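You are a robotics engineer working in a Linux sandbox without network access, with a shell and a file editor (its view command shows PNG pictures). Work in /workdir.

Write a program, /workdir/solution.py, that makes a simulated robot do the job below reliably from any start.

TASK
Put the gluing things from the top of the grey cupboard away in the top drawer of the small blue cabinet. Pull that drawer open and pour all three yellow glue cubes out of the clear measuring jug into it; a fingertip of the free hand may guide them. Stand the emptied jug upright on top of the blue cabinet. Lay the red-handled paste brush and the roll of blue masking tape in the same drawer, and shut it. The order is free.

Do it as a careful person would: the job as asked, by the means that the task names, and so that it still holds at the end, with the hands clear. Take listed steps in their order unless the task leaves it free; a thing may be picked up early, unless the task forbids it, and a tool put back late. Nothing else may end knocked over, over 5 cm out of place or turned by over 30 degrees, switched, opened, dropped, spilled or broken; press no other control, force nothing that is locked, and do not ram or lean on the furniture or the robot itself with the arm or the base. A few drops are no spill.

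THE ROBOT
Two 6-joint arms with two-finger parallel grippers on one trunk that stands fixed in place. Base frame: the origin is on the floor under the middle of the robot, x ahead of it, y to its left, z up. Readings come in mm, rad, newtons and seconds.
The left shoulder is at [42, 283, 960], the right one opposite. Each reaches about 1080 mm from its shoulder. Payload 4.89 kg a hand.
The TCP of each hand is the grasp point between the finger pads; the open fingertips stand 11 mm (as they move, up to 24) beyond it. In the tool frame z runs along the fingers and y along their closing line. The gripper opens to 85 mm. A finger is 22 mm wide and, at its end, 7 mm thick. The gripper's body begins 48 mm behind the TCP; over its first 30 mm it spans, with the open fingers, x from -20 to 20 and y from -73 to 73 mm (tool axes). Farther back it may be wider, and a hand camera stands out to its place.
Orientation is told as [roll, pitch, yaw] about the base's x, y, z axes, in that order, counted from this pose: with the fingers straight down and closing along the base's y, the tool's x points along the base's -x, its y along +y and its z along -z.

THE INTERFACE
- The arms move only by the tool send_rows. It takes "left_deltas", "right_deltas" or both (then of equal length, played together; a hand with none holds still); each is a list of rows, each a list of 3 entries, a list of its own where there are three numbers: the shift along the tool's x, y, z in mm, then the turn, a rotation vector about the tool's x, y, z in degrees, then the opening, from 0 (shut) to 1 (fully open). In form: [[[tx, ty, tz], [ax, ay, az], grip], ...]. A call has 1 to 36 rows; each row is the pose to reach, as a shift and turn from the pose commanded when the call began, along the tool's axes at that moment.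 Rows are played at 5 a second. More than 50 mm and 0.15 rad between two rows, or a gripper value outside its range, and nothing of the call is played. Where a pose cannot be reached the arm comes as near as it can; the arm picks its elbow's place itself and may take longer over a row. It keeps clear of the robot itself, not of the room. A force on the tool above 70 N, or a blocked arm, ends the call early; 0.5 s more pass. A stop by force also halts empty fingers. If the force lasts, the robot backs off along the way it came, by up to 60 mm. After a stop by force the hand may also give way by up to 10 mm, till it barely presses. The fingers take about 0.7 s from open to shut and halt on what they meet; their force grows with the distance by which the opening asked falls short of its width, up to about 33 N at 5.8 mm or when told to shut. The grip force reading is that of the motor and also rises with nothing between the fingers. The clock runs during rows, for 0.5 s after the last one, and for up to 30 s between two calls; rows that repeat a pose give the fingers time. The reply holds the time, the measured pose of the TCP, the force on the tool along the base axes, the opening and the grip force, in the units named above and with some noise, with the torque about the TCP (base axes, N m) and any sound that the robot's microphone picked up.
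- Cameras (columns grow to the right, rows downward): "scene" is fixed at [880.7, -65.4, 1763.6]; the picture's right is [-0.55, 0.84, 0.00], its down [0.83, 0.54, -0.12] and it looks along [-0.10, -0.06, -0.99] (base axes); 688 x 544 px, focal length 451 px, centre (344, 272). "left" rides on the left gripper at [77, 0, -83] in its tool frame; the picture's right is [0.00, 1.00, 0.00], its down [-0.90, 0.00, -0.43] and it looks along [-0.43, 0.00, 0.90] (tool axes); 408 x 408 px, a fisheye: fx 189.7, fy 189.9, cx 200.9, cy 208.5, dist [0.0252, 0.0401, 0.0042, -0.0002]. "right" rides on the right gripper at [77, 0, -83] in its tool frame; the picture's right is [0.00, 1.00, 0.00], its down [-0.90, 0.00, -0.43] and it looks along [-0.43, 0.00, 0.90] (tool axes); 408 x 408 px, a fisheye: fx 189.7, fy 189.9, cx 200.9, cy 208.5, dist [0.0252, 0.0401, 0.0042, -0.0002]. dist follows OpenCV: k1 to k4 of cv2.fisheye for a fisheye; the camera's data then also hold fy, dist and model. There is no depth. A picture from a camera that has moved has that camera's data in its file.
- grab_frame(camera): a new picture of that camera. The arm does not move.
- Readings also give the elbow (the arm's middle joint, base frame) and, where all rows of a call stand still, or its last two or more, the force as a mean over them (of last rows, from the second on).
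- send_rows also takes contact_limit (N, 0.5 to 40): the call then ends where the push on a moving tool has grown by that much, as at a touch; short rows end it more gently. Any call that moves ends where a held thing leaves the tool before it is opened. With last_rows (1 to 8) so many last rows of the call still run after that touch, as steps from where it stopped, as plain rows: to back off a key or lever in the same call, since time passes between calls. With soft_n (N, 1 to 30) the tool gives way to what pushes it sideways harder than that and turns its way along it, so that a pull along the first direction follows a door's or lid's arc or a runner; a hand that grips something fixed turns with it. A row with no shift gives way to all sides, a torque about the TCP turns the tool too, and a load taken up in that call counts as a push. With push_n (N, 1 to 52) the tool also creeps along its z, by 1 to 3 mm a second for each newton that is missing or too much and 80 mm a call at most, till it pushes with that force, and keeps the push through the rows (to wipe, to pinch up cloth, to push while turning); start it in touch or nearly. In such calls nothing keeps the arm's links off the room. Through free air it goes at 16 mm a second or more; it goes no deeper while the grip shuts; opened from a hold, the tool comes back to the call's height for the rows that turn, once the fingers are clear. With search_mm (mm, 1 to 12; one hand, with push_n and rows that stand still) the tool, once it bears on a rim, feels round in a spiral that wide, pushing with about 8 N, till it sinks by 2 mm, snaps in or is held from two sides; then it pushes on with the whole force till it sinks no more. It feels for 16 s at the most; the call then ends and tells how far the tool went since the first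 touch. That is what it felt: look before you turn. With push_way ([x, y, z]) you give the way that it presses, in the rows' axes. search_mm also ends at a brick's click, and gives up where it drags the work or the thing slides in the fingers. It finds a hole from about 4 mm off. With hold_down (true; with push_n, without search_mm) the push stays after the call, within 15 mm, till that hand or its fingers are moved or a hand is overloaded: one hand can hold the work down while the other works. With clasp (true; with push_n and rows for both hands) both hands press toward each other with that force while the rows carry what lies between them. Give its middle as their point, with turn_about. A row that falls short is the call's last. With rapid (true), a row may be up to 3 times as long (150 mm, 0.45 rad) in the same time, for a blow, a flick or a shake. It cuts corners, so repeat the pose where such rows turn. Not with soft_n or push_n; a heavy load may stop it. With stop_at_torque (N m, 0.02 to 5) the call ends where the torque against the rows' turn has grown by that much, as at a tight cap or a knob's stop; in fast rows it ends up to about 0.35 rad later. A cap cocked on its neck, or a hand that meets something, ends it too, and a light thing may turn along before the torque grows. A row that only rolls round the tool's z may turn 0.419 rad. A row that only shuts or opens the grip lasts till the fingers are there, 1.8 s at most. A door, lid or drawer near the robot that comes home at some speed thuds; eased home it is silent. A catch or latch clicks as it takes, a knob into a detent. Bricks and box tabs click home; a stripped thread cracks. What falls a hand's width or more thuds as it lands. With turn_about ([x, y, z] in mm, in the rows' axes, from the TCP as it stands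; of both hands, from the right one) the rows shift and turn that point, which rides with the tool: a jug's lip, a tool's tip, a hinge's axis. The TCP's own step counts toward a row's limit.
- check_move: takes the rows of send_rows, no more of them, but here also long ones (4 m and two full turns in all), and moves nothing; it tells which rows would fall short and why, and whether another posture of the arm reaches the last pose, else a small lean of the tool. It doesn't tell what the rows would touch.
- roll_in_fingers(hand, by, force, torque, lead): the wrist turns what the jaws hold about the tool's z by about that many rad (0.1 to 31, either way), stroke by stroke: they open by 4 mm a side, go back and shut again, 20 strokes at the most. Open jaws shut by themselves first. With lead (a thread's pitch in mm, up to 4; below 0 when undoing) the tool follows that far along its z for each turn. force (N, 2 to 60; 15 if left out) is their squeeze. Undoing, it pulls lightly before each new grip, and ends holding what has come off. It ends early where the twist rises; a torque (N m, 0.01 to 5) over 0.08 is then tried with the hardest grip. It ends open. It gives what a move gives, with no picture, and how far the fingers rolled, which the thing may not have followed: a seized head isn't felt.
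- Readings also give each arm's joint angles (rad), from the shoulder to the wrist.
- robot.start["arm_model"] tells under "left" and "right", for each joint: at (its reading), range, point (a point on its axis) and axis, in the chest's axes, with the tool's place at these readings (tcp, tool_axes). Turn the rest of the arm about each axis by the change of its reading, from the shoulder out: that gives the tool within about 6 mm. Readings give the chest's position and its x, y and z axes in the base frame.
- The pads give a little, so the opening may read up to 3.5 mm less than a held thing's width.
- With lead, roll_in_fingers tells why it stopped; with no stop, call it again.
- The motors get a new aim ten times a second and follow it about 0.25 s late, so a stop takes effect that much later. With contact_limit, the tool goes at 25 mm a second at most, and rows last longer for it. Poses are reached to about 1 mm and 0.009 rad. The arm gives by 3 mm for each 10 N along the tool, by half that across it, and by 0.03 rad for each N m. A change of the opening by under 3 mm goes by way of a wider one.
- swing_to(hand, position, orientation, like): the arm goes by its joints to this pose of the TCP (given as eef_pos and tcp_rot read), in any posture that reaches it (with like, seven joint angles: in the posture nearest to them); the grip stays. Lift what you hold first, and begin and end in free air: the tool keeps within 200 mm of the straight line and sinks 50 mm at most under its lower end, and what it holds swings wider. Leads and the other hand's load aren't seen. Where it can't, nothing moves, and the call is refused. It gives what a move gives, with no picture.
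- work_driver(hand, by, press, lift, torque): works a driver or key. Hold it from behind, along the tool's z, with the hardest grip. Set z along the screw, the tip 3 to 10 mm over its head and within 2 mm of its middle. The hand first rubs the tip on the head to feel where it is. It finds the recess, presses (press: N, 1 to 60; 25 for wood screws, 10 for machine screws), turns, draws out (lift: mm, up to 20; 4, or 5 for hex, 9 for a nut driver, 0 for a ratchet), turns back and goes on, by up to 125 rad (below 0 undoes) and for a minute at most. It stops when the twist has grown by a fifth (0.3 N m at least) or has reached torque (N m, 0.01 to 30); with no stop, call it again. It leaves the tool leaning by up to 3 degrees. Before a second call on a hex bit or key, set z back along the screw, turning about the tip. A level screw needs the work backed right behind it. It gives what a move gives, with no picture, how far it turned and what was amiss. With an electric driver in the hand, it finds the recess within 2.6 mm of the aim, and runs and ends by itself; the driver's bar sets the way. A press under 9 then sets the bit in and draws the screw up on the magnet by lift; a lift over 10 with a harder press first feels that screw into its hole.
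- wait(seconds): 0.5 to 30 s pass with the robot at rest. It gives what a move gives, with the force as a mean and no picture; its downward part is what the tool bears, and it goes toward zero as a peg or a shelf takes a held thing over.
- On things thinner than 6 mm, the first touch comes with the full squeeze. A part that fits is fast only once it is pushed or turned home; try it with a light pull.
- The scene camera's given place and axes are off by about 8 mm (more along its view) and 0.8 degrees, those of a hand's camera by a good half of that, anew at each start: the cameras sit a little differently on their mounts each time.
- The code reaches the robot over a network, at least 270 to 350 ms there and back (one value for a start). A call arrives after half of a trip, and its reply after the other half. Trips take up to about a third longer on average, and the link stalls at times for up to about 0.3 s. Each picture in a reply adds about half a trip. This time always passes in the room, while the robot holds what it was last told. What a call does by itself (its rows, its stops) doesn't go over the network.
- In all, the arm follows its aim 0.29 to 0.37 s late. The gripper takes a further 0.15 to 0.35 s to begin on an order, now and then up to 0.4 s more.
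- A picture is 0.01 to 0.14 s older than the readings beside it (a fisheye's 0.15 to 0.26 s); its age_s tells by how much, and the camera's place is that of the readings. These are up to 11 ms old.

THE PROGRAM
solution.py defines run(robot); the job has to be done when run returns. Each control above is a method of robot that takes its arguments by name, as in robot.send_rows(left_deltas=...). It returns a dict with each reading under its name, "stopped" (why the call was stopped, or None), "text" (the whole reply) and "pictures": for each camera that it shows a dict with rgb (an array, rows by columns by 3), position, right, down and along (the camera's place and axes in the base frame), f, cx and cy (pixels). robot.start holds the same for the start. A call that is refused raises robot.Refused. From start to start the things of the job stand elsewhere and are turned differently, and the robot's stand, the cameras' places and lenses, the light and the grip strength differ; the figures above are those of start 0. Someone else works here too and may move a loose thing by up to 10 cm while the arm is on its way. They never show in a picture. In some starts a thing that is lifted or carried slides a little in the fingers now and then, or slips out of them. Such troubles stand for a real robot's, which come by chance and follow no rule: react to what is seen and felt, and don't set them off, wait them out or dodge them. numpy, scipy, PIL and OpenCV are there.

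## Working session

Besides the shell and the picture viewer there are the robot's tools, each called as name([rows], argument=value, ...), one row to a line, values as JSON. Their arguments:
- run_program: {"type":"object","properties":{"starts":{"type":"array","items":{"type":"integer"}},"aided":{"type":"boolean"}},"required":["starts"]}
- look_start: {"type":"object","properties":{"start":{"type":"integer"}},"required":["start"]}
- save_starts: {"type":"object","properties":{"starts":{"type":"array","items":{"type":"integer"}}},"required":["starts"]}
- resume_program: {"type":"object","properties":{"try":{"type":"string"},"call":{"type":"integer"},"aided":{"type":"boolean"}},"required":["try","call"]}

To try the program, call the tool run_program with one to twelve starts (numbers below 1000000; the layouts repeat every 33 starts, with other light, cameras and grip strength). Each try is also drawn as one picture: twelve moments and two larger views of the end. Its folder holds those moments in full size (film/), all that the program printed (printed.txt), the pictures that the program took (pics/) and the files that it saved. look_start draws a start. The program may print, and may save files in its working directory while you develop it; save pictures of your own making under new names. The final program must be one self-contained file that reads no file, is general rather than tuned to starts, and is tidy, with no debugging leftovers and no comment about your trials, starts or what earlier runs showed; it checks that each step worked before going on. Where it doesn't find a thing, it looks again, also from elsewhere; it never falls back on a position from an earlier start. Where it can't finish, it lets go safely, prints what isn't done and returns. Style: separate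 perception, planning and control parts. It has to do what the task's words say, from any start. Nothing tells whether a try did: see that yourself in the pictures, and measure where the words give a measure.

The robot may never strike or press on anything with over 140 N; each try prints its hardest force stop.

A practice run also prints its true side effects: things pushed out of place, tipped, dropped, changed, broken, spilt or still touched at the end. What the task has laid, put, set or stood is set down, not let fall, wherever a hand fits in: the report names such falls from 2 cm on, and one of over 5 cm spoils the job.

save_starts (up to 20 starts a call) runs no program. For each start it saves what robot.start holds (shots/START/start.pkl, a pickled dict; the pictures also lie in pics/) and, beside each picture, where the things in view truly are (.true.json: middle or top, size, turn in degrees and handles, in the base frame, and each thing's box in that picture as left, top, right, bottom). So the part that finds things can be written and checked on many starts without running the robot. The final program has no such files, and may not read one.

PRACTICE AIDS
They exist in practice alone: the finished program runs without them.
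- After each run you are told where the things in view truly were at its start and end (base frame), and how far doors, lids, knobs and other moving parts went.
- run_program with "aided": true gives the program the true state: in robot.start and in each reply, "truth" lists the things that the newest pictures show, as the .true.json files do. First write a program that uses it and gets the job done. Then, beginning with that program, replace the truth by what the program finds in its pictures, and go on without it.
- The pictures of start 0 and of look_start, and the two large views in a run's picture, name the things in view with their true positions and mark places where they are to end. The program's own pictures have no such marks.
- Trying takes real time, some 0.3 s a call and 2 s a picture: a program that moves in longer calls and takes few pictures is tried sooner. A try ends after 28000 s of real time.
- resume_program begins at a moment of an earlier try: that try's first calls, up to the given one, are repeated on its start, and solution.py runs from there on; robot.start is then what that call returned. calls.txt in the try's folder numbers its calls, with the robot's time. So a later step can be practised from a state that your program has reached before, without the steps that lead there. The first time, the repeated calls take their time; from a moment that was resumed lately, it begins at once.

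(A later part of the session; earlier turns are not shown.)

```bash
cd /workdir; cat src/c_planning.py | sed -n '330,700p'
```

```text
        return np.concatenate([nodes, scattered])

    def carry(self, start, goal, wrist):
        """Poses that bring a held thing from start to goal, turning it about the vertical only; or None."""
        short = yaw_of(goal @ inverse(start))
        top = max(start[2, 3], goal[2, 3])
        inward = unit(np.append((self.arm.base - place_of(start + goal) / 2)[:2], 0))
        for rise, drawn_in, yaw in itertools.product((0, 50, 120), (0, 120, -120, 240),
                                                     (short, short - math.copysign(2 * math.pi, short))):
            a, b = (np.array([*place_of(pose)[:2], top + rise]) for pose in (start, goal))
            corners = np.array([a, (a + b) / 2 + drawn_in * inward, b])
            length = np.linalg.norm(np.diff(corners, axis=0), axis=1).sum()
            parts = np.linspace(0, 1, 2 + int(max(length / 28, abs(yaw) / 0.09)))
            across = turn("z", parts * yaw) @ start
            across[:, :3, 3] = np.column_stack([np.interp(parts, (0, 0.5, 1), axis) for axis in corners.T])
            up, down = straight(start, across[0], 22), straight(across[-1], goal, 22)
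            path = np.concatenate([up, across[1:], down])
            if self.follows(path, wrist) and self.crosses(self.arm.solve(across, wrist)[0]):
                return path
        return None


def joint_line(a, b):
    """Joint angles from a (left out) to b, in steps that suit one row each."""
    change = np.abs(b - a)
    count = max(1, math.ceil(change @ (1.0, 1.0, 0.7, 0.3, 0.3, 0.1) / 0.05), math.ceil(change.sum() / 0.2))
    return a + np.arange(1, count + 1)[:, None] / count * (b - a)


@dataclass
class Grasps:
    """Ways to hold a thing: tool poses in its frame with their costs, and the openings that go with them."""
    name: str
    holds: np.ndarray
    costs: np.ndarray
    approach_width: float
    width: float
    release_width: float
    width_tolerance: float
    landing_force: float
    from_above: bool = True

    def leaving(self, tool):
        """The way of the opened hand off the thing."""
        way = span(0, STANDOFF + 20, 18)
        return shift(0, 0, way) @ tool if self.from_above else shift(0, 0, -4) @ tool @ shift(0, 0, -0.8 * way)


def straight_back(tool):
    """The way of an empty hand back along its fingers."""
    return tool @ shift(0, 0, span(-15, -STANDOFF, 22))


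def pinches(anchors, tip_height, width, leans, skews):
    """Pinches from above at anchor poses (closing along y), with the fingertips at this height; and their costs."""
    index, flip, lean, skew = grid(range(len(anchors)), (0, math.pi), np.array(leans) * DEG, np.array(skews) * DEG).T
    anchors = anchors[index.astype(int)]
    attitude = turn("z", flip) @ turn("y", lean) @ turn("x", skew) @ FINGERS_DOWN
    corners = grid([-PAD_HALF_WIDTH, PAD_HALF_WIDTH], [-width / 2 - 7, width / 2 + 7], [fingertip(width)])
    tcp_height = tip_height - transform(attitude, corners)[..., 2].min(-1)
    back = (tcp_height - anchors[:, 2, 3]) / -attitude[:, 2, 2]
    return anchors @ attitude @ shift(0, 0, -back), np.abs(lean) / (30 * DEG) + np.abs(skew) / (12 * DEG)


def strap_pinches():
    """Pinches across the jug's handle from its side, rolled to make up for the jug's sag; and their costs."""
    side, pitch, roll = grid((1, -1), np.array([3, 12, 22]) * DEG, (0, math.pi)).T
    holds = (shift(STRAP_X, 0, 104) @ turn("y", -2 * DEG) @ turn("z", side * math.pi / 2)
             @ turn("y", pitch - math.pi / 2) @ FINGERS_DOWN @ turn("z", roll) @ shift(0, 0, -10))
    return holds, pitch / (30 * DEG)


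LEANS = (0, 12, -12, 24, -24, 35, -35, 45, -45, 52, -52)
TAPE_TURNS = turn("z", np.arange(0, 360, 18) * DEG)
TAPE_WALL = Grasps("tape", *pinches(shift([0], (TAPE_RADIUS + TAPE_HOLE_RADIUS) / 2, 13), 3, 18, LEANS, (0, 10, -10)),
                   approach_width=48, width=18, release_width=32, width_tolerance=8, landing_force=6)
BRUSH_FERRULE = Grasps("brush", *pinches(shift([34], 0, 10), 3, 50, LEANS, (0, 5, -5)),
                       approach_width=78, width=50, release_width=62, width_tolerance=8, landing_force=6)
JUG_STRAP = Grasps("jug", *strap_pinches(), approach_width=28, width=STRAP_THICKNESS, release_width=28,
                   width_tolerance=5, landing_force=3, from_above=False)
JUG_RIM = Grasps("jug", *pinches(turn("z", np.array([0, 25, -25, 180, 155, 205]) * DEG) @ shift(0, 58, 132),
                                 114, 3, (0, 15, -15, 30, -30), [0]),
                 approach_width=36, width=5, release_width=26, width_tolerance=3.5, landing_force=3)
FOR_RELAY = {"tape": TAPE_WALL, "brush": BRUSH_FERRULE, "jug": JUG_RIM}


@dataclass
class Goals:
    """Poses at which a thing may be set down, with their costs; crowded ones may lie on other things."""
    poses: np.ndarray
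    costs: np.ndarray
    hover: float = HOVER
    crowded: bool = False

    def away_from(self, goal):
        """The goals that are not at about this place."""
        far = np.linalg.norm(place_of(self.poses - goal), axis=1) > 30
        return Goals(self.poses[far], self.costs[far], self.hover, self.crowded)


@dataclass
class Grip:
    """One hand's way of holding a thing: the posture of its wrist and the tool's pose in the thing's frame."""
    hand: str
    wrist: int
    grasps: Grasps
    hold: np.ndarray


@dataclass
class Transfer:
    """A grip, the pose of the thing for which it is meant, and what the whole way to the goal costs."""
    grip: Grip
    thing: np.ndarray
    cost: float


@dataclass
class Stroke:
    """How one hand slides the drawer: its poses on the way, and the drawer's opening at each."""
    hand: str
    wrist: int
    poses: np.ndarray
    openings: np.ndarray


POUR_TILTS = np.array([0, 30, 60, 80, 95, 108, 150]) * DEG
POUR_LIP_HEIGHTS = (284, 259, 199, 139, 79, 40, 40)


def pouring_poses(spots, tilts, lowest=0.0):
    """Poses of the jug at these tilts; a spot lies under its lip and points the way it pours."""
    heights = np.maximum(np.interp(tilts, POUR_TILTS, POUR_LIP_HEIGHTS), lowest)
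    return spots @ shift(0, 0, heights) @ turn("y", tilts) @ shift(-JUG_LIP, 0, -JUG_HEIGHT)


def pouring_tilts(final):
    return np.concatenate([span(0, 90 * DEG, 4.5 * DEG)[:-1], span(90 * DEG, final, 1.5 * DEG)])


class Planner:
    """Chooses hands, grasps, goals and paths for the layout and the arms' present postures."""

    def __init__(self, arms, layout, joints):
        self.arms, self.layout, self.joints = arms, layout, joints
        self.failed_grips = []

    def space(self, hand, width, boxes, grip=None, other_parked=False):
        other = self.arms[other_hand(hand)]
        joints = other.parked if other_parked else self.joints(other.hand)
        spheres = np.concatenate([*other.spheres(joints), moved_balls(other.poses(joints), HAND_HULL)])
        return Space(self.arms[hand], boxes, spheres, width, grip)

    def _travel(self, hand, poses, wrist):
        return np.abs(self.arms[hand].solve(poses, wrist)[0] - self.joints(hand)) @ JOINT_WEIGHTS

    def view(self, target, eye, wide):
        """Hand and joint angles for a picture of target from about eye; its rows are to run along wide."""
        offsets = (0, 60, -60, 130, -130, 220, -220, 330, -330)
        *offsets, roll = grid(offsets, offsets, (0, 70), np.arange(0, 360, 20) * DEG).T
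        eyes = eye + np.column_stack(offsets)
        sight = unit(target - eyes)
        poses = (shift(*eyes.T) @ turn("z", np.arctan2(sight[:, 1], sight[:, 0]))
                 @ turn("y", np.arccos(sight[:, 2])) @ turn("z", roll) @ turn("y", 6 * DEG)
                 @ shift(*-np.array(CAMERA_IN_TOOL)))
        flaws = np.linalg.norm(offsets, axis=0) / 70 + 4 * (1 - np.abs(poses[:, :3, 1] @ wide))
        options = []
        for hand, wrist in itertools.product(HANDS, WRISTS):
            joints, strain = self.arms[hand].solve(poses, wrist)
            costs = flaws + strain + 0.4 * self._travel(hand, poses, wrist)
            order = np.argsort(costs)[:min(300, np.isfinite(costs).sum())]
            space = self.space(hand, FULL_OPENING, self.layout.obstacles(), other_parked=True)
            free = order[np.isfinite(space.strain(poses[order], wrist, TRANSIT_MARGIN + 10))]
            options += [(costs[k], hand, joints[k]) for k in free[:1]]
        if not options:
            raise Setback("there is no place to look from")
        return min(options, key=lambda option: option[0])[1:]

    def _on_bar(self, openings, attitudes):
        """Tool poses with the drawer's bar between the fingers."""
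        return self.layout.cabinet @ shift(BAR_X - openings, 0, BAR_Z) @ attitudes @ shift(0, 0, -14)

    def _on_panel(self, openings, attitudes, inside=False):
        """Tool poses with the shut fingertips on the upper part of the drawer's front."""
        tips = attitudes @ shift(0, 0, -fingertip(0))
        corners = grid([-PAD_HALF_WIDTH, PAD_HALF_WIDTH], [-7, 7], [fingertip(0), fingertip(0) - 20])
        corners = transform(tips, corners)[..., 0]
        x, depth = (PANEL_THICKNESS - corners.min(-1), 13) if inside else (-corners.max(-1), 18)
        return self.layout.cabinet @ shift(CABINET_FRONT - openings + x, 0, PANEL_TOP - depth) @ tips

    def _stroke(self, first, last, poses_at, pitches, rolls, width):
        """The best way from one opening to another, or None. Pitches are pairs, for the drawer in and out."""
        boxes = self.layout.furniture() + [box for box in self.layout.loose() if box[0][2, 3] > DRAWER_RIM]
        openings, options = span(first, last, 12), []
        for (rank, pair), skew, roll in itertools.product(enumerate(pitches), (0, 15, -15, 30, -30), rolls):
            attitudes = (turn("y", (np.interp(openings, (30, 240), pair) - 90) * DEG) @ turn("x", skew * DEG)
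                         @ turn("z", roll * DEG) @ FINGERS_DOWN)
            poses, on_drawer = poses_at(openings, attitudes), poses_at(self.layout.opening, attitudes)
            if box_clearance(moved_balls(on_drawer, hand_spheres(width)), self.layout.drawer()[:1]).min() < -0.5:
                continue
            for hand, wrist in itertools.product(HANDS, WRISTS):
                cost = (self.arms[hand].solve(poses, wrist)[1].max() + rank ** 2 / 4 + abs(skew) / 30
                        + 0.1 * self._travel(hand, poses[0], wrist))
                if np.isfinite(cost):
                    options.append((cost, Stroke(hand, wrist, poses, openings)))
        for _, stroke in sorted(options, key=lambda option: option[0]):
            poses = stroke.poses[openings > 7]
            whole = np.concatenate([straight_back(poses[0])[::-1], poses, straight_back(poses[-1])])
            if self.space(stroke.hand, 2 * width, boxes, other_parked=True).follows(whole, stroke.wrist, 4):
                return stroke
        return None

    def _push_from(self, opening):
        return self._stroke(opening + RUN_UP, 0, self._on_panel, FRONT_PITCHES, (0, 90, 180, -90), 0)

    def pull(self):
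        """The way to pull the drawer out by its bar: all the way, or else far enough to reach in."""
        for target in (WIDE_OPEN, WIDE_OPEN - 15, HALF_OPEN + 40):
            stroke = self._stroke(self.layout.opening, target, self._on_bar,
                                  FRONT_PITCHES, (90, -90), BAR_PULLING_WIDTH)
            if stroke and self._push_from(target + 4):
                return stroke
        raise Setback("the drawer's bar cannot be reached")

    def hook(self):
        """The way to pull the half-open drawer farther out from within."""
        for target in (WIDE_OPEN, WIDE_OPEN - 15, OPEN_ENOUGH + 10):
            stroke = self._stroke(self.layout.opening - RUN_UP, target, lambda *way: self._on_panel(*way, inside=True),
                                  INSIDE_PITCHES, (90, -90), 0)
            if stroke and self._push_from(target + 4):
                return stroke
        raise Setback("the drawer cannot be drawn farther out")

    def push(self):
        """The way to push the drawer shut."""
        stroke = self._push_from(self.layout.opening)
        if stroke is None:
            raise Setback("the drawer's front cannot be reached")
        return stroke

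    def _pick_strain(self, hand, wrist, grasps, tools):
        """Strain of coming to each of these tool poses and lifting from it."""
        space = self.space(hand, grasps.approach_width, self.layout.obstacles([grasps.name]), other_parked=True)
        stages = ((tools, CLOSE_MARGIN), (tools @ shift(0, 0, -STANDOFF), 15),
                  (tools @ shift(0, 0, -30), CLOSE_MARGIN), (shift(0, 0, LIFT) @ tools, CLOSE_MARGIN))
        strain = np.max([space.arm.solve(poses, wrist)[1] for poses, _ in stages], axis=0)
        for poses, margin in stages:
            usable = np.isfinite(strain)
            strain[usable] = np.maximum(strain[usable], space.strain(poses[usable], wrist, margin))
        return strain

    def _approaches(self, grip, thing):
        """Whether the hand can run in straight to take the thing at this pose."""
        space = self.space(grip.hand, grip.grasps.approach_width, self.layout.obstacles([grip.grasps.name]),
                           other_parked=True)
        return space.follows(thing @ grip.hold @ shift(0, 0, span(-STANDOFF, 0, 22)), grip.wrist)

    def _picks(self, grasps, things):
        """For each grip that can take the thing at one of these poses: (cost, grip, best pose), cheapest first."""
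        options, tools = [], (things @ grasps.holds[:, None]).reshape(-1, 4, 4)
        for hand, wrist in itertools.product(HANDS, WRISTS):
            costs = 2 * self._pick_strain(hand, wrist, grasps, tools) + 0.05 * self._travel(hand, tools, wrist)
            for hold, row in zip(grasps.holds, costs.reshape(-1, len(things)) + grasps.costs[:, None]):
                if np.isfinite(row.min()):
                    failures = sum(grip.hand == hand and np.allclose(grip.hold, hold) for grip in self.failed_grips)
                    options.append((row.min() + 0.3 * failures ** 3, Grip(hand, wrist, grasps, hold),
                                    things[np.argmin(row)]))
        return sorted(options, key=lambda option: option[0])

    def placement(self, grip, start, goals, other_parked=False):
        """The cheapest goal to which the thing can be carried from start, as (cost, goal, path); or None."""
        grasps, tools = grip.grasps, goals.poses @ grip.hold
        costs = (goals.costs + 2 * self.arms[grip.hand].solve(tools, grip.wrist)[1]
                 + 0.1 * np.abs(yaw_of(tools @ inverse(start))))
        order = np.argsort(costs)[:min(1500, np.isfinite(costs).sum())]
        boxes = self.layout.obstacles([grasps.name], contents=not goals.crowded)
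        order = order[box_clearance(moved_balls(tools[order], hand_spheres(grasps.release_width)), boxes)
                      >= CLOSE_MARGIN][:100]
        empty = self.space(grip.hand, grasps.release_width, boxes, other_parked=other_parked)
        loaded = self.space(grip.hand, grasps.width, self.layout.obstacles([grasps.name]), grip, other_parked)
        for k in order[np.isfinite(empty.strain(tools[order], grip.wrist))][:4]:
            if empty.follows(grasps.leaving(tools[k]), grip.wrist):
                path = loaded.carry(start, shift(0, 0, goals.hover) @ tools[k], grip.wrist)
                if path is not None:
                    return costs[k], goals.poses[k], path
        return None

    def pouring(self, grip, start, other_parked=False):
        """The best spot to pour at, as (cost, spot, path from start to the upright pose there); or None."""
        spots, costs = self._pouring_spots()
        space = self.space(grip.hand, STRAP_THICKNESS, self.layout.obstacles(["jug"]), grip, other_parked)
        key_poses = pouring_poses(spots[:, None], np.array([0, 80 * DEG, 108 * DEG, FULL_TILT])) @ grip.hold
        costs = costs + 2 * space.arm.solve(key_poses, grip.wrist)[1].max(-1)
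        order = np.argsort(costs)[:np.isfinite(costs).sum()]
        for column in (3, 2, 0):
            order = order[np.isfinite(space.strain(key_poses[order, column], grip.wrist, 10))]
        for k in order[:6]:
            poses = pouring_poses(spots[k], pouring_tilts(FULL_TILT)) @ grip.hold
            if space.follows(poses, grip.wrist, 8):
                path = space.carry(start, poses[0], grip.wrist)
                if path is not None:
                    return costs[k], spots[k], path
        return None

    def _pouring_spots(self):
        """Spots with room for the cubes to run out, best those that gather them at one end."""
        floor = self.layout.drawer_floor
        low, high = np.array([floor.xs[0], floor.ys[0]]), np.array([CABINET_FRONT, floor.ys[1]])
        x, y, yaw = grid(span(low[0] + 55, high[0] - 55, 20), span(low[1] + 55, high[1] - 55, 22),
                         np.arange(0, 360, 15) * DEG).T
        lips, ways = np.column_stack([x, y]), np.column_stack([np.cos(yaw), np.sin(yaw)]) + 1e-9
        run = np.maximum((low - lips) / ways, (high - lips) / ways).min(-1)
        rests = np.clip(lips + 100 * ways, low + 20, high - 20)
        costs = np.maximum(125 - run, 0) / 25 + 1.5 - np.abs(rests[:, 0] - (low[0] + high[0]) / 2) / 90
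        costs += 0.4 - np.abs(rests[:, 1]) / 200
        return (self.layout.cabinet @ level(x, y, DRAWER_FLOOR, yaw))[run > 95], costs[run > 95]

    def _delivery_cost(self, grip, thing, goals, pour):
        """What it costs to bring the thing from this pose to a goal, pouring on the way if asked."""
        start, cost = shift(0, 0, LIFT) @ thing @ grip.hold, 0.0
        if pour:
            pouring = self.pouring(grip, start, True)
            if pouring is None:
                return math.inf
            cost, start = pouring[0], pouring[2][-1]
        placement = self.placement(grip, start, goals, True)
        return cost + placement[0] if placement else math.inf

    def transfer(self, grasps, goals, pour=False):
        """The best way to take a thing and bring it to one of the goals; or None."""
        thing, best = self.layout.things[grasps.name], Transfer(None, None, math.inf)
        things = thing @ TAPE_TURNS if grasps is TAPE_WALL else thing[None]
        for cost, grip, pose in self._picks(grasps, things)[:TRIED_GRIPS] if len(goals.poses) else ():
            if cost + goals.costs.min() > best.cost - 0.3:
                break
            if self._approaches(grip, pose):
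                cost += self._delivery_cost(grip, pose, goals, pour)
                if cost < best.cost:
                    best = Transfer(grip, pose, cost)
        return best if best.grip else None

    def relay_goals(self, grasps, goals, pour=False):
        """Free places on the cupboard from which the thing can be brought to the goals."""
        area = self.layout.cupboard_top
        area.ys = (area.ys[1] - 480, area.ys[1])
        poses, room = self._places(grasps.name, area, 80, 45, range(0, 360, 15), self.layout.obstacles([grasps.name]))
        ends = transform(inverse(area.frame) @ poses, SHAPES[grasps.name].spheres[:, :3] * (grasps.name == "brush"))
        poses = poses[(room > 28) & (ends[..., 0].min(-1) > area.xs[0] + 20) & (ends[..., 1].max(-1) < area.ys[1] - 20)]
        costs = np.full(len(poses), np.inf)
        for k in np.argsort(grasps.costs, kind="stable")[:TRIED_GRIPS] if len(goals.poses) and len(poses) else ():
            for hand, wrist in itertools.product(HANDS, WRISTS):
                if grasps.costs[k] + goals.costs.min() > costs.min() - 0.3:
                    continue
                picks = grasps.costs[k] + 2 * self._pick_strain(hand, wrist, grasps, poses @ grasps.holds[k])
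                if picks.min() < costs.min():
                    grip = Grip(hand, wrist, grasps, grasps.holds[k])
                    costs = np.minimum(costs, picks + self._delivery_cost(grip, poses[np.argmin(picks)], goals, pour))
        return Goals(poses[np.isfinite(costs)], costs[np.isfinite(costs)])

    def _places(self, name, area, margin, step, yaws, boxes):
        """Poses of a thing on an area, and the room round it at each, the area itself left aside."""
        x, y, yaw = grid(span(area.xs[0] + margin, area.xs[1] - margin, step),
                         span(area.ys[0] + margin, area.ys[1] - margin, step), np.array(yaws) * DEG).T
        poses = area.frame @ level(x, y, area.z, yaw)
        standing = [box for box in boxes if box[0][2, 3] + box[2][2] > area.z + 1]
        return poses, box_clearance(moved_balls(poses, SHAPES[name].spheres), standing)

    def cabinet_goals(self):
        """Where the jug may stand on the cabinet: best in the middle, worst at the front, where it is in the way."""
        area = self.layout.cabinet_top
        poses, room = self._places("jug", area, 76, 25, range(0, 360, 12), self.layout.obstacles(["jug"]))
```

```bash
cd /workdir; cat src/c_planning.py | sed -n '700,800p'; cat src/d_control.py | sed -n '1,330p'
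```

```text
        poses, room = self._places("jug", area, 76, 25, range(0, 360, 12), self.layout.obstacles(["jug"]))
        x, y, _ = place_of(inverse(area.frame) @ poses).T
        costs = np.hypot(x, y) / 90 + np.maximum(-50 - x, 0) / 40
        return Goals(poses[room > 15], costs[room > 15])

    def drawer_goals(self, name, crowded=False):
        """Where a thing may lie in the open part of the drawer; the brush is to leave room for the tape."""
        area = self.layout.drawer_floor
        area.xs = (area.xs[0], CABINET_FRONT)
        yaws = [0] if name == "tape" else [side + yaw for side in (0, 180) for yaw in range(-42, 43, 6)]
        poses, room = self._places(name, area, TAPE_RADIUS + 5, 8, yaws, self.layout.obstacles([name]))
        walls = self._places(name, area, TAPE_RADIUS + 5, 8, yaws, self.layout.obstacles([name], contents=False))[1]
        usable = (walls if crowded else room) > 4
        poses, costs = poses[usable], np.maximum(14 - room[usable], 0) / 10
        hover = PANEL_TOP - DRAWER_FLOOR + HOVER
        if name == "tape":
            return Goals((poses[:, None] @ TAPE_TURNS).reshape(-1, 4, 4), np.repeat(costs, len(TAPE_TURNS)),
                         hover, crowded)
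        costs += 3 * (box_clearance(moved_balls(poses, BRUSH_NECK), self.layout.cubes) < 0)
        rolls, room = self._places("tape", area, TAPE_RADIUS + 8, 9, [0], self.layout.obstacles(["tape", name]))
        if (room > 6).any() and len(poses):
            rolls = balls(transform(inverse(poses), place_of(rolls[room > 6])), TAPE_RADIUS)
            left = box_clearance(rolls[:, None], [(np.eye(4), *box) for box in SHAPES[name].boxes])
            costs += np.clip(14 - left.reshape(len(poses), -1).max(-1), 0, 20) / 8
        return Goals(poses, costs, hover, crowded)

    def delivery(self, grasps, choices, pour=False, may_relay=True):
        """The next transfer toward the first choice of goals that can be reached, and that transfer's own goals."""
        for goals in choices:
            direct = self.transfer(grasps, goals, pour)
            if may_relay and (direct is None or direct.cost > RELAY_COST + 2):
                stations = self.relay_goals(grasps, goals, pour)
                relay = self.transfer(FOR_RELAY[grasps.name], stations)
                if relay and (direct is None or relay.cost + RELAY_COST < direct.cost):
                    return relay, stations
            if direct:
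                return direct, goals
        raise Setback(f"no way to move the {grasps.name} was found")

# ======================================================================
# Control
# ======================================================================

ROWS_PER_CALL = 36
ATTEMPTS = 6            # at each step of the job


class Body:
    """The robot's controls and readings, in terms of poses in the base frame."""

    def __init__(self, robot):
        self.robot, self.readings = robot, robot.start
        chest = np.array(robot.start["chest position"])
        self.arms = {hand: Arm(hand, robot.start["arm_model"][hand], chest) for hand in HANDS}
        self.asked_width = {hand: FULL_OPENING for hand in HANDS}

    def tool(self, hand):
        roll, pitch, yaw = self.readings[f"{hand}_tcp_rot"]
        return (shift(*self.readings[f"{hand}_eef_pos"])
                @ turn("z", yaw) @ turn("y", pitch) @ turn("x", roll) @ FINGERS_DOWN)

    def joints(self, hand):
        return np.array(self.readings[f"{hand}_joint angles"])[Arm.JOINTS]

    def width(self, hand):
        return self.readings[f"{hand}_grip_width"]

    def picture(self, camera):
        return self.robot.grab_frame(camera=camera)["pictures"][camera]

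    def _call(self, control, **arguments):
        try:
            self.readings = control(**arguments)
        except self.robot.Refused as refusal:
            raise Setback(f"a move was refused: {refusal}") from None
        return self.readings["stopped"]

    def _play(self, hand, poses, **options):
        """Runs the tool through poses; gives the reason if it was stopped on the way."""
        starts = [self.tool(hand), *poses[:-1]]
        poses = np.concatenate([straight(a, b, 45, 0.13) for a, b in zip(starts, poses)])
        for part in np.array_split(poses, math.ceil(len(poses) / (ROWS_PER_CALL - 1))):
            here = self.tool(hand)
            local = inverse(here) @ np.concatenate([straight(here, part[0], 48, 0.14), part[1:]])
            turns = np.degrees(Rotation.from_matrix(local[:, :3, :3]).as_rotvec())
            rows = [[place.tolist(), rotation.tolist(), self.asked_width[hand] / FULL_OPENING]
                    for place, rotation in zip(place_of(local), turns)]
            stopped = self._call(self.robot.send_rows, **{f"{hand}_deltas": rows}, **options)
            if stopped:
                return stopped
            if gap(self.tool(hand), part[-1])[0] > 15:
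                return "it fell short"
        return None

    def move(self, hand, poses):
        """A move through free air."""
        stopped = self._play(hand, poses)
        if stopped:
            raise Setback(f"the {hand} arm did not get there: {stopped}")

    def feel(self, hand, poses, force):
        """A slow move that ends at a touch of this force; tells whether it touched."""
        return bool(self._play(hand, poses, contact_limit=force))

    def grip(self, hand, width):
        """Sets the fingers' opening; gives the width that they came to."""
        self.asked_width[hand] = width
        self._play(hand, [self.tool(hand)])
        return self.width(hand)

    def travel(self, hand, path):
        """Follows joint angles: by rows where the tool's pose fixes them well, by short swings elsewhere."""
        arm = self.arms[hand]
        poses, wrists = arm.poses(path), np.sign(path[:, 4])
        regular = np.isfinite(np.where(wrists > 0, arm.solve(poses, 1)[1], arm.solve(poses, -1)[1]))
        by_rows = regular[:-1] & regular[1:] & (wrists[:-1] == wrists[1:])
        for rows, steps in itertools.groupby(range(1, len(path)), key=lambda step: by_rows[step - 1]):
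            steps = list(steps)
            if rows:
                self.move(hand, poses[steps])
            else:
                for part in np.array_split(steps, math.ceil(len(steps) / 8)):
                    self._swing(hand, path[part[-1]])
            if np.abs(self.joints(hand) - path[steps[-1]]).max() > 0.2:
                raise Setback(f"the {hand} arm took another posture")

    def _swing(self, hand, joints):
        pose = self.arms[hand].poses(joints)
        angles = Rotation.from_matrix((pose @ FINGERS_DOWN)[:3, :3]).as_euler("xyz")
        stopped = self._call(self.robot.swing_to, hand=hand, position=place_of(pose).tolist(),
                             orientation=angles.tolist(), like=np.insert(joints, 2, 0).tolist())
        if stopped:
            raise Setback(f"the {hand} arm did not get there: {stopped}")


def calibrate(body):
    """Finds the cabinet and the cameras' mounts; if it is not seen, the hands rise and spread for another look."""
    for _ in range(3):
        calibration, pictures = Calibration(), {name: body.picture(name) for name in Calibration.CAMERAS}
        for hand in HANDS:
            calibration.add_pads(hand, pictures[hand], body.tool(hand))
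        calibration.first_guess = find_cabinet([calibration.camera(*named) for named in pictures.items()])
        if calibration.first_guess is not None:
            for named in pictures.items():
                calibration.add_cabinet(*named)
            return calibration
        for hand, side in zip(HANDS, (1, -1)):
            body.move(hand, [shift(-30, 110 * side, 70) @ body.tool(hand)])
    raise Setback("the blue cabinet was not found")


class Job:
    """The steps of the job. Each may be called again after a setback, and checks its own outcome."""

    def __init__(self, body):
        self.body = body
        self.calibration = calibrate(body)
        self.layout = Layout(self.calibration.cabinet)
        self.layout.clutter = [(self.layout.cabinet, (CUPBOARD_X[0], CUPBOARD_Y[0], CUPBOARD_TOP),
                                (CUPBOARD_X[1], CUPBOARD_Y[1], CUPBOARD_TOP + JUG_HEIGHT))]
        self.planner = Planner(body.arms, self.layout, body.joints)
        self.held = None            # the grip in which a thing is held
        self.trail = []             # the tool's poses since that thing was lifted
        self.way_out = None         # the hand that is close to something, and its way back to free air
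        self.cubes_in_jug, self.cubes_in_drawer, self.pours = True, 0, 0

    # Moving about

    def _travel(self, hand, goal):
        if np.abs(self.body.joints(hand) - goal).max() > 0.03:
            space = self.planner.space(hand, self.body.asked_width[hand], self.layout.obstacles())
            path = space.route(self.body.joints(hand), goal)
            if path is None:
                raise Setback(f"no free way for the {hand} arm was found")
            self.body.travel(hand, path)

    def park(self, hand):
        self._travel(hand, self.body.arms[hand].parked)

    def go(self, hand, joints):
        """Brings one arm to a posture, with the other one out of its way."""
        self.park(other_hand(hand))
        self._travel(hand, joints)

    def _come_before(self, hand, wrist, tool, width):
        """Brings the hand, at this opening, to where it can run in straight to this pose."""
        self.go(hand, self.body.arms[hand].solve(tool @ shift(0, 0, -STANDOFF), wrist)[0])
        if self.body.asked_width[hand] != width:
            self.body.grip(hand, width)

    def _run_in(self, hand, poses, aim):
        """Feels its way through poses, close to things."""
        self.way_out = hand, straight_back
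        if self.body.feel(hand, poses, 4) and gap(self.body.tool(hand), poses[-1])[0] > 6:
            raise Setback(f"the hand touched something on its way to the {aim}")

    def _leave(self):
        if self.way_out:
            (hand, poses), self.way_out = self.way_out, None
            self.body.move(hand, poses(self.body.tool(hand)))

    # Looking

    def _look_at(self, target, eye, wide):
        """A hand camera's picture of target from about eye, its rows along wide; all in the cabinet's frame."""
        target, eye = transform(self.layout.cabinet, [target, eye])
        hand, joints = self.planner.view(target, eye, self.layout.cabinet[:3, :3] @ wide)
        self.go(hand, joints)
        picture = self.body.picture(hand)
        self.calibration.add_cabinet(hand, picture)
        self.layout.cabinet = self.calibration.cabinet
        return self.calibration.camera(hand, picture)

    def _note(self, camera, area, names):
        """Updates the layout with the things that a picture shows on an area; gives the names of those seen."""
        seen = set()
        for name in names:
            pose = FINDERS[name](camera, area)
            if pose is not None:
                self.layout.note(name, pose)
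                seen.add(name)
        return seen

    def survey_cupboard(self, along=0.5, also=()):
        y = CUPBOARD_Y[1] + along * (CUPBOARD_Y[0] - CUPBOARD_Y[1])
        camera = self._look_at((0, y, CUPBOARD_TOP), (-90, y, CUPBOARD_TOP + 420), (0, 1, 0))
        seen = self._note(camera, self.layout.cupboard_top, {"brush", "tape", *also})
        self.layout.clutter = find_clutter(camera, self.layout.cupboard_top.inner(15), self.layout.things)
        return seen

    def survey_drawer(self, x=60, height=380):
        front = CABINET_FRONT - self.layout.opening
        camera = self._look_at((front + 170, 0, DRAWER_FLOOR), (front + x, 0, DRAWER_FLOOR + height), (1, 0, 0))
        self.layout.opening = find_opening(camera, self.layout.cabinet)
        self.layout.cubes, cubes = find_cubes(camera, self.layout.drawer_floor)
        self.cubes_in_drawer = max(cubes, self.cubes_in_drawer)
        return self._note(camera, self.layout.drawer_floor, ("brush", "tape"))

    def survey_cabinet(self, x=-140):
        camera = self._look_at((0, 0, CABINET_TOP), (x, 30, CABINET_TOP + 420), (1, 0, 0))
        seen = self._note(camera, self.layout.cabinet_top, FINDERS)
        if "jug" in seen:
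            self.cubes_in_jug = find_cubes(camera, Area.about(self.layout.things["jug"], 55))[1] > 0
        return seen

    def _survey_front(self):
        camera = self._look_at((-120, 0, CABINET_TOP), (-170, 0, CABINET_TOP + 330), (1, 0, 0))
        self.layout.opening = find_opening(camera, self.layout.cabinet)

    def locate(self, name):
        """Looks for a thing where it was last seen, then on every surface and from several places."""
        surveys = [(self.layout.cupboard_top, lambda: self.survey_cupboard(also=[name])),
                   (self.layout.drawer_floor, self.survey_drawer), (self.layout.cabinet_top, self.survey_cabinet)]
        surveys.sort(key=lambda survey: not self.lies_on(name, survey[0]))
        looks = [survey for _, survey in surveys] + [
            lambda: self.survey_cupboard(0.2, [name]), lambda: self.survey_cupboard(0.75, [name]),
            lambda: self.survey_drawer(0, 250), lambda: self.survey_cabinet(-20)]
        if not any(name in look() for look in looks):
            raise Setback(f"the {name} was not found")

    def _inspect_jug(self):
        """Looks at the jug from nearby, from one side after another, till it is clear where its handle points."""
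        guess, cameras = self.layout.things["jug"], []
        middle = place_of(inverse(self.layout.cabinet) @ guess) + (0, 0, JUG_HEIGHT / 2)
        for azimuth in np.array([180, 235, 125]) * DEG:
            cos, sin = math.cos(azimuth), math.sin(azimuth)
            cameras.append(self._look_at(middle, middle + (220 * cos, 220 * sin, 170), (-sin, cos, 0)))
            pose = fit_jug(cameras[-2:], guess, np.arange(0, 360, 4) * DEG)
            if pose is not None:
                self.layout.things["jug"], self.layout.jug_turn_known = pose, True
                return
        raise Setback("the jug's handle was not made out")

    def lies_on(self, name, area):
        return name in self.layout.things and area.contains(self.layout.things[name])

    # The drawer

    def _note_opening(self, stroke):
        """Works out the drawer's opening from where the hand stopped."""
        offsets = place_of(stroke.poses - self.body.tool(stroke.hand)) @ self.layout.cabinet[:3, 0]
        nearest = np.argmin(np.abs(offsets))
        self.layout.opening = max(0.0, stroke.openings[nearest] + offsets[nearest])

    def _draw_out(self, stroke):
        self.body.feel(stroke.hand, stroke.poses[1:], 25)
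        self._note_opening(stroke)
        self._leave()

    def open_drawer(self):
        self._survey_front()
        if self.layout.opening < HALF_OPEN:
            stroke = self.planner.pull()
            self._come_before(stroke.hand, stroke.wrist, stroke.poses[0], BAR_APPROACH_WIDTH)
            self._run_in(stroke.hand, stroke.poses[:1], "drawer's bar")
            if abs(self.body.grip(stroke.hand, 0) - BAR_THICKNESS) > 4:
                raise Setback("the drawer's bar was missed")
            self.body.grip(stroke.hand, BAR_PULLING_WIDTH)
            self._draw_out(stroke)
        if HALF_OPEN <= self.layout.opening < OPEN_ENOUGH:
            stroke = self.planner.hook()
            self._come_before(stroke.hand, stroke.wrist, stroke.poses[0], 0)
            self._run_in(stroke.hand, stroke.poses[:1], "drawer's front")
            self._draw_out(stroke)
        self.survey_drawer()
        if self.layout.opening < OPEN_ENOUGH:
            raise Setback("the drawer did not come open")

    def shut_drawer(self):
        stroke = self.planner.push()
        self._come_before(stroke.hand, stroke.wrist, stroke.poses[0], 0)
        self._run_in(stroke.hand, stroke.poses[:1], "drawer's front")
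        if not self.body.feel(stroke.hand, stroke.poses[:1 + np.argmax(stroke.openings < 45)], 15):
            beyond = shift(*10 * self.layout.cabinet[:3, 0]) @ stroke.poses[-1]
            self.body.feel(stroke.hand, straight(self.body.tool(stroke.hand), beyond, 2), 8)
        self._note_opening(stroke)
        felt = self.layout.opening
        self._leave()
        self._survey_front()
        self.layout.opening = max(felt, self.layout.opening)
        if self.layout.opening > 6:
            raise Setback("the drawer is not shut")

    # Things

    def _holds(self):
        grasps = self.held.grasps
        return abs(self.body.width(self.held.hand) - grasps.width) <= grasps.width_tolerance

    def _check_hold(self):
        if not self._holds():
            raise Setback(f"the {self.held.grasps.name} is not rightly in the fingers")

    def _track(self, grip, thing):
        """The thing's pose from a new picture close to it."""
        name = grip.grasps.name
        pose = find_again(name, self.calibration.camera(grip.hand, self.body.picture(grip.hand)), thing)
        if pose is None:
            raise Setback(f"the {name} is no longer where it was")
        return pose

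    def _take(self, transfer):
        """Comes to a thing, keeping it in sight, grips it and lifts it."""
        grip, body = transfer.grip, self.body
        hand, grasps, tool = grip.hand, grip.grasps, transfer.thing @ grip.hold
        self._come_before(hand, grip.wrist, tool, grasps.approach_width)
        for distance in (60, 28, 0):
            thing = self._track(grip, transfer.thing)
            if distance:
                tool = thing @ grip.hold
            aligned = tool @ shift(0, 0, place_of(inverse(tool) @ body.tool(hand))[2])
            self._run_in(hand, [aligned, *straight(aligned, tool @ shift(0, 0, -distance), 5)], grasps.name)
        body.grip(hand, 0)
        self.held, self.trail, self.way_out = grip, [], (hand, grasps.leaving)
        self._check_hold()
        self._carry(straight(tool, shift(0, 0, LIFT) @ tool, 12))

    def _carry(self, poses):
        self.trail.extend(poses)
        self.body.move(self.held.hand, poses)
        self._check_hold()

    def _lower(self, depth):
        """Lowers what is held till it meets a support; gives how far it went."""
        hand = self.held.hand
        start = self.body.tool(hand)
        if not self.body.feel(hand, straight(start, shift(0, 0, -depth) @ start, 3), self.held.grasps.landing_force):
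            raise Setback(f"the {self.held.grasps.name} met no support")
```

```bash
cd /workdir; cat src/d_control.py | sed -n '330,800p'; cat dev/wrap.py
```

```text
            raise Setback(f"the {self.held.grasps.name} met no support")
        return start[2, 3] - self.body.tool(hand)[2, 3]

    def _let_go(self):
        grip, self.held = self.held, None
        self.body.grip(grip.hand, grip.grasps.release_width)
        self._leave()

    def _set_down(self, goals):
        """Sets what is held down at one of the goals; where it catches on something, at another."""
        grip, name = self.held, self.held.grasps.name
        for _ in range(3):
            placement = self.planner.placement(grip, self.body.tool(grip.hand), goals)
            if placement is None:
                break
            _, goal, path = placement
            self._carry(path)
            height = goals.hover - self._lower(goals.hover + 14)
            self._check_hold()
            if height <= HIGHEST_REST:
                self.layout.things[name] = goal
                self._let_go()
                return
            self._carry(path[-1:])
            goals = goals.away_from(goal)
        raise Setback(f"no way to set the {name} down was found")

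    def _pour(self):
        """Tips the jug over the drawer and rights it again; from the second time on, it is shaken too."""
        grip, body = self.held, self.body
        pouring = self.planner.pouring(grip, body.tool(grip.hand))
        if pouring is None:
            raise Setback("no way to pour was found")
        _, spot, path = pouring
        self._carry(path)
        upright, tilts = len(self.trail), pouring_tilts(FULL_TILT)
        poses = pouring_poses(spot, tilts) @ grip.hold
        self._carry(poses[tilts < 80 * DEG])
        self.trail.extend(poses[tilts >= 80 * DEG])
        body.feel(grip.hand, poses[tilts >= 80 * DEG], 10)
        self._check_hold()
        reached = nearest_pose(poses, body.tool(grip.hand))
        shaking = [poses[max(reached - 5, 0)], poses[reached]] * 4 if self.pours else []
        righting = pouring_poses(spot, tilts[reached::-3], lowest=70) @ grip.hold
        body.move(grip.hand, [*[poses[reached]] * 5, *shaking, *[righting[0]] * 3, *righting, poses[0]])
        self._check_hold()
        self.trail, self.pours = self.trail[:upright], self.pours + 1

    def _deliver(self, grasps, choices, pour=False):
        """Brings a thing to one of the goals, by way of another place on the cupboard if need be."""
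        for may_relay in (True, True, False):
            if grasps is JUG_STRAP:
                self._inspect_jug()
            transfer, goals = self.planner.delivery(grasps, choices, pour, may_relay)
            last_leg = any(goals is choice for choice in choices)
            try:
                self._take(transfer)
                if pour and last_leg:
                    self._pour()
                self._set_down(goals)
            except Setback:
                self.planner.failed_grips.append(transfer.grip)
                raise
            self.locate(grasps.name)
            if last_leg:
                return

    def empty_jug(self):
        self.locate("jug")
        if self.cubes_in_jug or not self.lies_on("jug", self.layout.cabinet_top):
            self._deliver(JUG_STRAP, [self.planner.cabinet_goals()], pour=self.cubes_in_jug)
        if self.cubes_in_jug or not self.lies_on("jug", self.layout.cabinet_top):
            raise Setback("the jug does not stand empty on the cabinet")

    def count_cubes(self):
        for x, height in ((60, 380), (0, 250), (150, 300)):
            self.survey_drawer(x, height)
            if self.cubes_in_drawer >= CUBE_COUNT:
                return
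        raise Setback(f"only {self.cubes_in_drawer} of the cubes are seen in the drawer")

    def lay_in_drawer(self, grasps):
        name = grasps.name
        self.locate(name)
        if not self.lies_on(name, self.layout.drawer_floor):
            self._deliver(grasps, [self.planner.drawer_goals(name, crowded) for crowded in (False, True)])
        if not self.lies_on(name, self.layout.drawer_floor):
            raise Setback(f"the {name} is not in the drawer")

    def recover(self):
        """Puts what is held back where it was taken, lets go, and draws the hand back into free air."""
        if self.held and self.trail and self._holds():
            self.body.move(self.held.hand, self.trail[nearest_pose(self.trail, self.body.tool(self.held.hand))::-1])
        self.trail = []
        if self.held and self._holds():
            self._lower(LIFT + 14)
        if self.held:
            self._let_go()
        elif self.way_out and self.body.width(self.way_out[0]) > self.body.asked_width[self.way_out[0]] + 2:
            self.body.grip(self.way_out[0], BAR_APPROACH_WIDTH)
        self._leave()

    def withdraw(self):
        for hand in HANDS:
            self.park(hand)


def attempt(job, step, times=ATTEMPTS):
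    """Tries a step until it works out; tells whether it did."""
    for _ in range(times):
        try:
            job.recover()
            step()
            return True
        except Setback as setback:
            print(f"Setback: {setback}.")
    return False


def put_away(job):
    """Does the job; gives what is left undone."""
    if not attempt(job, job.open_drawer):
        return ["opening the drawer, and so all the rest"]
    steps = {"emptying the jug and standing it on the cabinet": (job.empty_jug, ATTEMPTS),
             "getting all the cubes into the drawer": (job.count_cubes, 1),
             "laying the brush in the drawer": (lambda: job.lay_in_drawer(BRUSH_FERRULE), ATTEMPTS),
             "laying the tape in the drawer": (lambda: job.lay_in_drawer(TAPE_WALL), ATTEMPTS)}
    undone = list(steps)
    for _ in range(2):
        undone = [text for text in undone if not attempt(job, *steps[text])]
    return undone if attempt(job, job.shut_drawer) else undone + ["shutting the drawer"]


def run(robot):
    try:
        job = Job(Body(robot))
    except Setback as setback:
        print(f"Nothing is done: {setback}.")
        return
    undone = put_away(job)
    if not attempt(job, job.withdraw):
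        undone.append("drawing the hands clear")
    print("Not done: " + "; ".join(undone) + "." if undone else "The job is done.")


# ---- development wrapper ----
import pickle as _pk, sys as _sys, time as _tm, traceback as _tb
_D={'n':0,'T':{},'log':open('log.txt','w'),'job':None}
def _log(*a):
    print(*a,file=_D['log'],flush=True)
def _truth(tr):
    o={'cubes':[]}
    for t in tr or []:
        n=t['name']
        if n=='drawer cabinet top': o['cab']=level(*t['top'][:2],0,(t['yaw']+90)*DEG)
        if n=='top drawer': o['now']=t['now']
        if n=='jelly glue cube': o['cubes'].append(t['centre'])
        for k,m in (('tape','masking tape'),('brush','paste brush'),('jug','measuring jug')):
            if n==m:
                o[k]=level(*t['centre'][:2],t['foot_top_z'][0],t.get('yaw',0)*DEG); o[k+'_tilt']=t.get('tilt')
                if k=='jug': o[k]=o[k]@turn('z',math.pi)@shift(15.5,0,0)
    return o
def _err(p,t):
    e=inverse(t)@p; return f"({e[0,3]:.1f},{e[1,3]:.1f},{yaw_of(e)/DEG:.1f})"
def _who():
    f=_sys._getframe(2); o=[]
    while f and len(o)<3:
        n=f.f_code.co_name
        if n not in('_play','_call','<lambda>','<genexpr>','<listcomp>','_look_at','w','picture','<dictcomp>'): o.append(n)
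        f=f.f_back
    return '<'.join(o)
class _Spy:
    def __init__(s,r): s.r=r; s.start=r.start; s.Refused=r.Refused; s.last=r.start
    def __getattr__(s,name):
        fn=getattr(s.r,name)
        def w(**k):
            who=_who(); r=fn(**k); _D['n']+=1; n=_D['n']
            if name=='grab_frame':
                T=_truth(r.get('truth')); _D['T']=T; c=k['camera']; j=_D['job']
                _pk.dump(dict(pic=r['pictures'][c],truth=r.get('truth'),who=who,cam=c,last={a:b for a,b in s.last.items() if a not in('pictures','truth')},
                              layout=j and dict(vars(j.layout)),held=j and j.held and (j.held.grasps.name,j.held.hold),**({'mount':j.calibration.values[Calibration.CAMERAS.index(c)]} if j else {})),open(f'l{n:03d}.pkl','wb'))
                _log(n,'look',c,who,' '.join(f"{a}{place_of(T[a]).round().astype(int).tolist()}{yaw_of(T[a])/DEG:.0f}/{T[a+'_tilt']}" for a in('jug','brush','tape') if a in T),T.get('now',''))
            else:
                s.last=r; h=k.get('hand') or ('left' if 'left_deltas' in k else 'right')
                heard=[l for l in r['text'].split('\n') if 'heard' in l]
                _log(n,f"t{r['t']}",h[0],name[:4],len(k.get(h+'_deltas',[])),who,np.round(r[h+'_eef_pos']).astype(int).tolist(),'w',r[h+'_grip_width'],'F',r[h+'_contact_force'],'T',r[h+'_wrist_torque'],(r['stopped'] or '')[:110],*heard)
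            return r
        return w
def _found(name,p,tag):
    T=_D['T']
    if p is not None: _log('     '+tag,name,place_of(p).round().astype(int).tolist(),f'{yaw_of(p)/DEG:.0f}','err '+_err(p,T[name]) if name in T else '')
    elif tag!='found': _log('     '+tag,name,'NONE')
    return p
for _k in list(FINDERS): FINDERS[_k]=(lambda k,fn:lambda *a:_found(k,fn(*a),'found'))(_k,FINDERS[_k])
fit_jug=(lambda fn:lambda *a:_found('jug',fn(*a),'fit'))(fit_jug)
def _logged(fn,fmt):
    def f(*a,**k):
        t=_tm.process_time(); r=fn(*a,**k); _log('    ',fn.__name__,fmt(r),f'{_tm.process_time()-t:.1f}s'); return r
    return f
find_opening=_logged(find_opening,str)
find_cubes=_logged(find_cubes,lambda r:(r[1],[place_of(b[0]).round().tolist() for b in r[0]],_D['T'].get('cubes')))
find_clutter=_logged(find_clutter,lambda r:[(place_of(b[0]).round().tolist(),np.round(b[2]).tolist()) for b in r])
def _ac(s,*a,fn=Calibration.add_cabinet):
    fn(s,*a); _log('     cab',place_of(s.cabinet).round().tolist()[:2],_err(s.cabinet,_D['T']['cab']) if 'cab' in _D['T'] else '')
Calibration.add_cabinet=_ac
def _ch(s,fn=Job._check_hold):
    if IN_HAND and _sys._getframe(1).f_code.co_name in('_carry','_set_down','_pour'):
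        s.body.picture(s.held.hand); n=s.held.grasps.name
        if n in _D['T']:
            nom=s.body.tool(s.held.hand)@inverse(s.held.hold); T=_D['T'][n]
            _log('     inhand',n,'shift',place_of(inverse(nom)@T).round(1).tolist(),'yaw',round(yaw_of(inverse(nom)@T)/DEG),'tilt',_D['T'][n+'_tilt'])
    fn(s)
Job._check_hold=_ch
Planner.delivery=_logged(Planner.delivery,lambda r:(r[0].grip.hand,r[0].grip.wrist,round(float(r[0].cost),1),'lean',round(math.degrees(math.acos(-r[0].grip.hold[2,2]))),'crowded' if r[1].crowded else ''))
_ji,_bi,_si=Job.__init__,Body.__init__,Setback.__init__
def _j(s,*a): _ji(s,*a); _D['job']=s
def _b(s,*a): _bi(s,*a); _D['body']=s
def _s(s,*a): _si(s,*a); _log('!! SETBACK',*a)
Job.__init__,Body.__init__,Setback.__init__=_j,_b,_s
_run=run
def run(robot):
    _run(_Spy(robot))
```

```bash
cd /workdir; cat runs/014_start335/pics/001_scene.json; echo; cat runs/014_start335/pics/007_left.json; echo; ls shots shots/335 shots/335/pics; cat dev/t_plan.py | head -30; cat runs/014_start355/printed.txt; ls runs/014_start355/pics
```

```text
{"position": [476.4, -151.2, 1805.1], "right": [-0.2338, -0.9723, 0.0], "down": [-0.9633, 0.2317, -0.1356], "along": [0.1318, -0.0317, -0.9908], "f": 498.4, "cx": 344.0, "cy": 272.0, "age_s": 0.096}
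{"position": [691.1, 32.2, 950.7], "right": [-0.976, 0.1591, -0.1483], "down": [0.097, 0.9286, 0.3583], "along": [0.1947, 0.3353, -0.9218], "f": 189.7, "cx": 200.9, "cy": 208.5, "fy": 189.9, "dist": [0.0252, 0.0401, 0.0042, -0.0002], "model": "fisheye", "age_s": 0.172}
shots:
0
1
10
1000
11
12
13
14
15
16
17
18
19
2
20
21
22
23
24
25
26
27
28
29
3
30
31
32
33
335
355
362
4
42
48
5
5003
6
66
7
75
8
9

shots/335:
pics
start.pkl

shots/335/pics:
000_left.json
000_left.png
000_left.true.json
000_right.json
000_right.png
000_right.true.json
000_scene.json
000_scene.png
000_scene.true.json
exec(open('/workdir/dev/lib.py').read().split("if __name__")[0])
def truth(i):
    T={}
    for c in ('scene','left','right'):
        for t in json.load(open(f'shots/{i}/pics/000_{c}.true.json'))['things']: T.setdefault(t['name'],t)
    c=T['drawer cabinet top']; o={'cab':level(*c['top'][:2],0,(c['yaw']+90)*DEG)}
    for k,n in (('tape','masking tape'),('brush','paste brush'),('jug','measuring jug')):
        t=T[n]; o[k]=level(*t['centre'][:2],800,t['yaw']*DEG)
    o['jug']=o['jug']@turn('z',math.pi)@shift(15.5,0,0)
    return o
only=sys.argv[1]=='d'
for i in map(int,sys.argv[1+only:]):
    d=pickle.load(open(f'shots/{i%100}/start.pkl','rb')); T=truth(i%100); t0=time.time(); rng=np.random.default_rng(i)
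    arms={h:Arm(h,d['arm_model'][h],np.array(d['chest position'])) for h in HANDS}
    L=Layout(T['cab'],things={k:T[k] for k in('jug','tape','brush')}); P=Planner(arms,L,lambda h:arms[h].parked)
    if i>=100:
        for k in L.things:
            for _ in range(100):
                a=rng.uniform(0,7); p=shift(100*math.cos(a),100*math.sin(a))@L.things[k]@turn('z',rng.uniform(-.5,.5))
                st=[b for b in L.obstacles([k]) if b[0][2,3]+b[2][2]>801]
                if L.cupboard_top.contains(p,70) and box_clearance(moved_balls(p[None],SHAPES[k].spheres),st)[0]>10: L.things[k]=p; break
    s=P.pull(); L.opening=s.openings[-1]
    if L.opening<250: s=P.hook(); L.opening=s.openings[-1]-0.1
    def ds(s): return f"{s.hand[0]}{s.wrist:+d} p{math.degrees(math.acos(-s.poses[0][2,2])):.0f}-{math.degrees(math.acos(-s.poses[-1][2,2])):.0f}"
    o=f"{i} cab{place_of(T['cab']).round()[:2]} drw {ds(s)} {L.opening} {time.time()-t0:.0f}s"
    for G in (JUG_STRAP,BRUSH_FERRULE,TAPE_WALL)*(not only):
        name=G.name; L.jug_turn_known=True; t0=time.time(); o+=f" | {name}{place_of(L.things[name])[:2].round().astype(int).tolist()}"
        for leg in range(3):
            ch=[P.cabinet_goals()] if name=='jug' else [P.drawer_goals(name,c) for c in (False,True)]
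            try: t,goals=P.delivery(G,ch,name=='jug',leg<2)
Setback: the drawer's bar was missed.
Setback: the drawer did not come open.
Setback: the drawer's bar was missed.
Setback: the drawer's bar was missed.
Setback: the drawer did not come open.
Setback: the drawer did not come open.
Not done: opening the drawer, and so all the rest.
000_left.json
000_left.png
000_right.json
000_right.png
000_scene.json
000_scene.png
001_scene.json
001_scene.png
002_left.json
002_left.png
003_right.json
003_right.png
010_right.json
010_right.png
024_right.json
024_right.png
037_right.json
037_right.png
039_right.json
039_right.png
049_right.json
049_right.png
059_right.json
059_right.png
071_right.json
071_right.png
073_right.json
073_right.png
084_right.json
084_right.png
```

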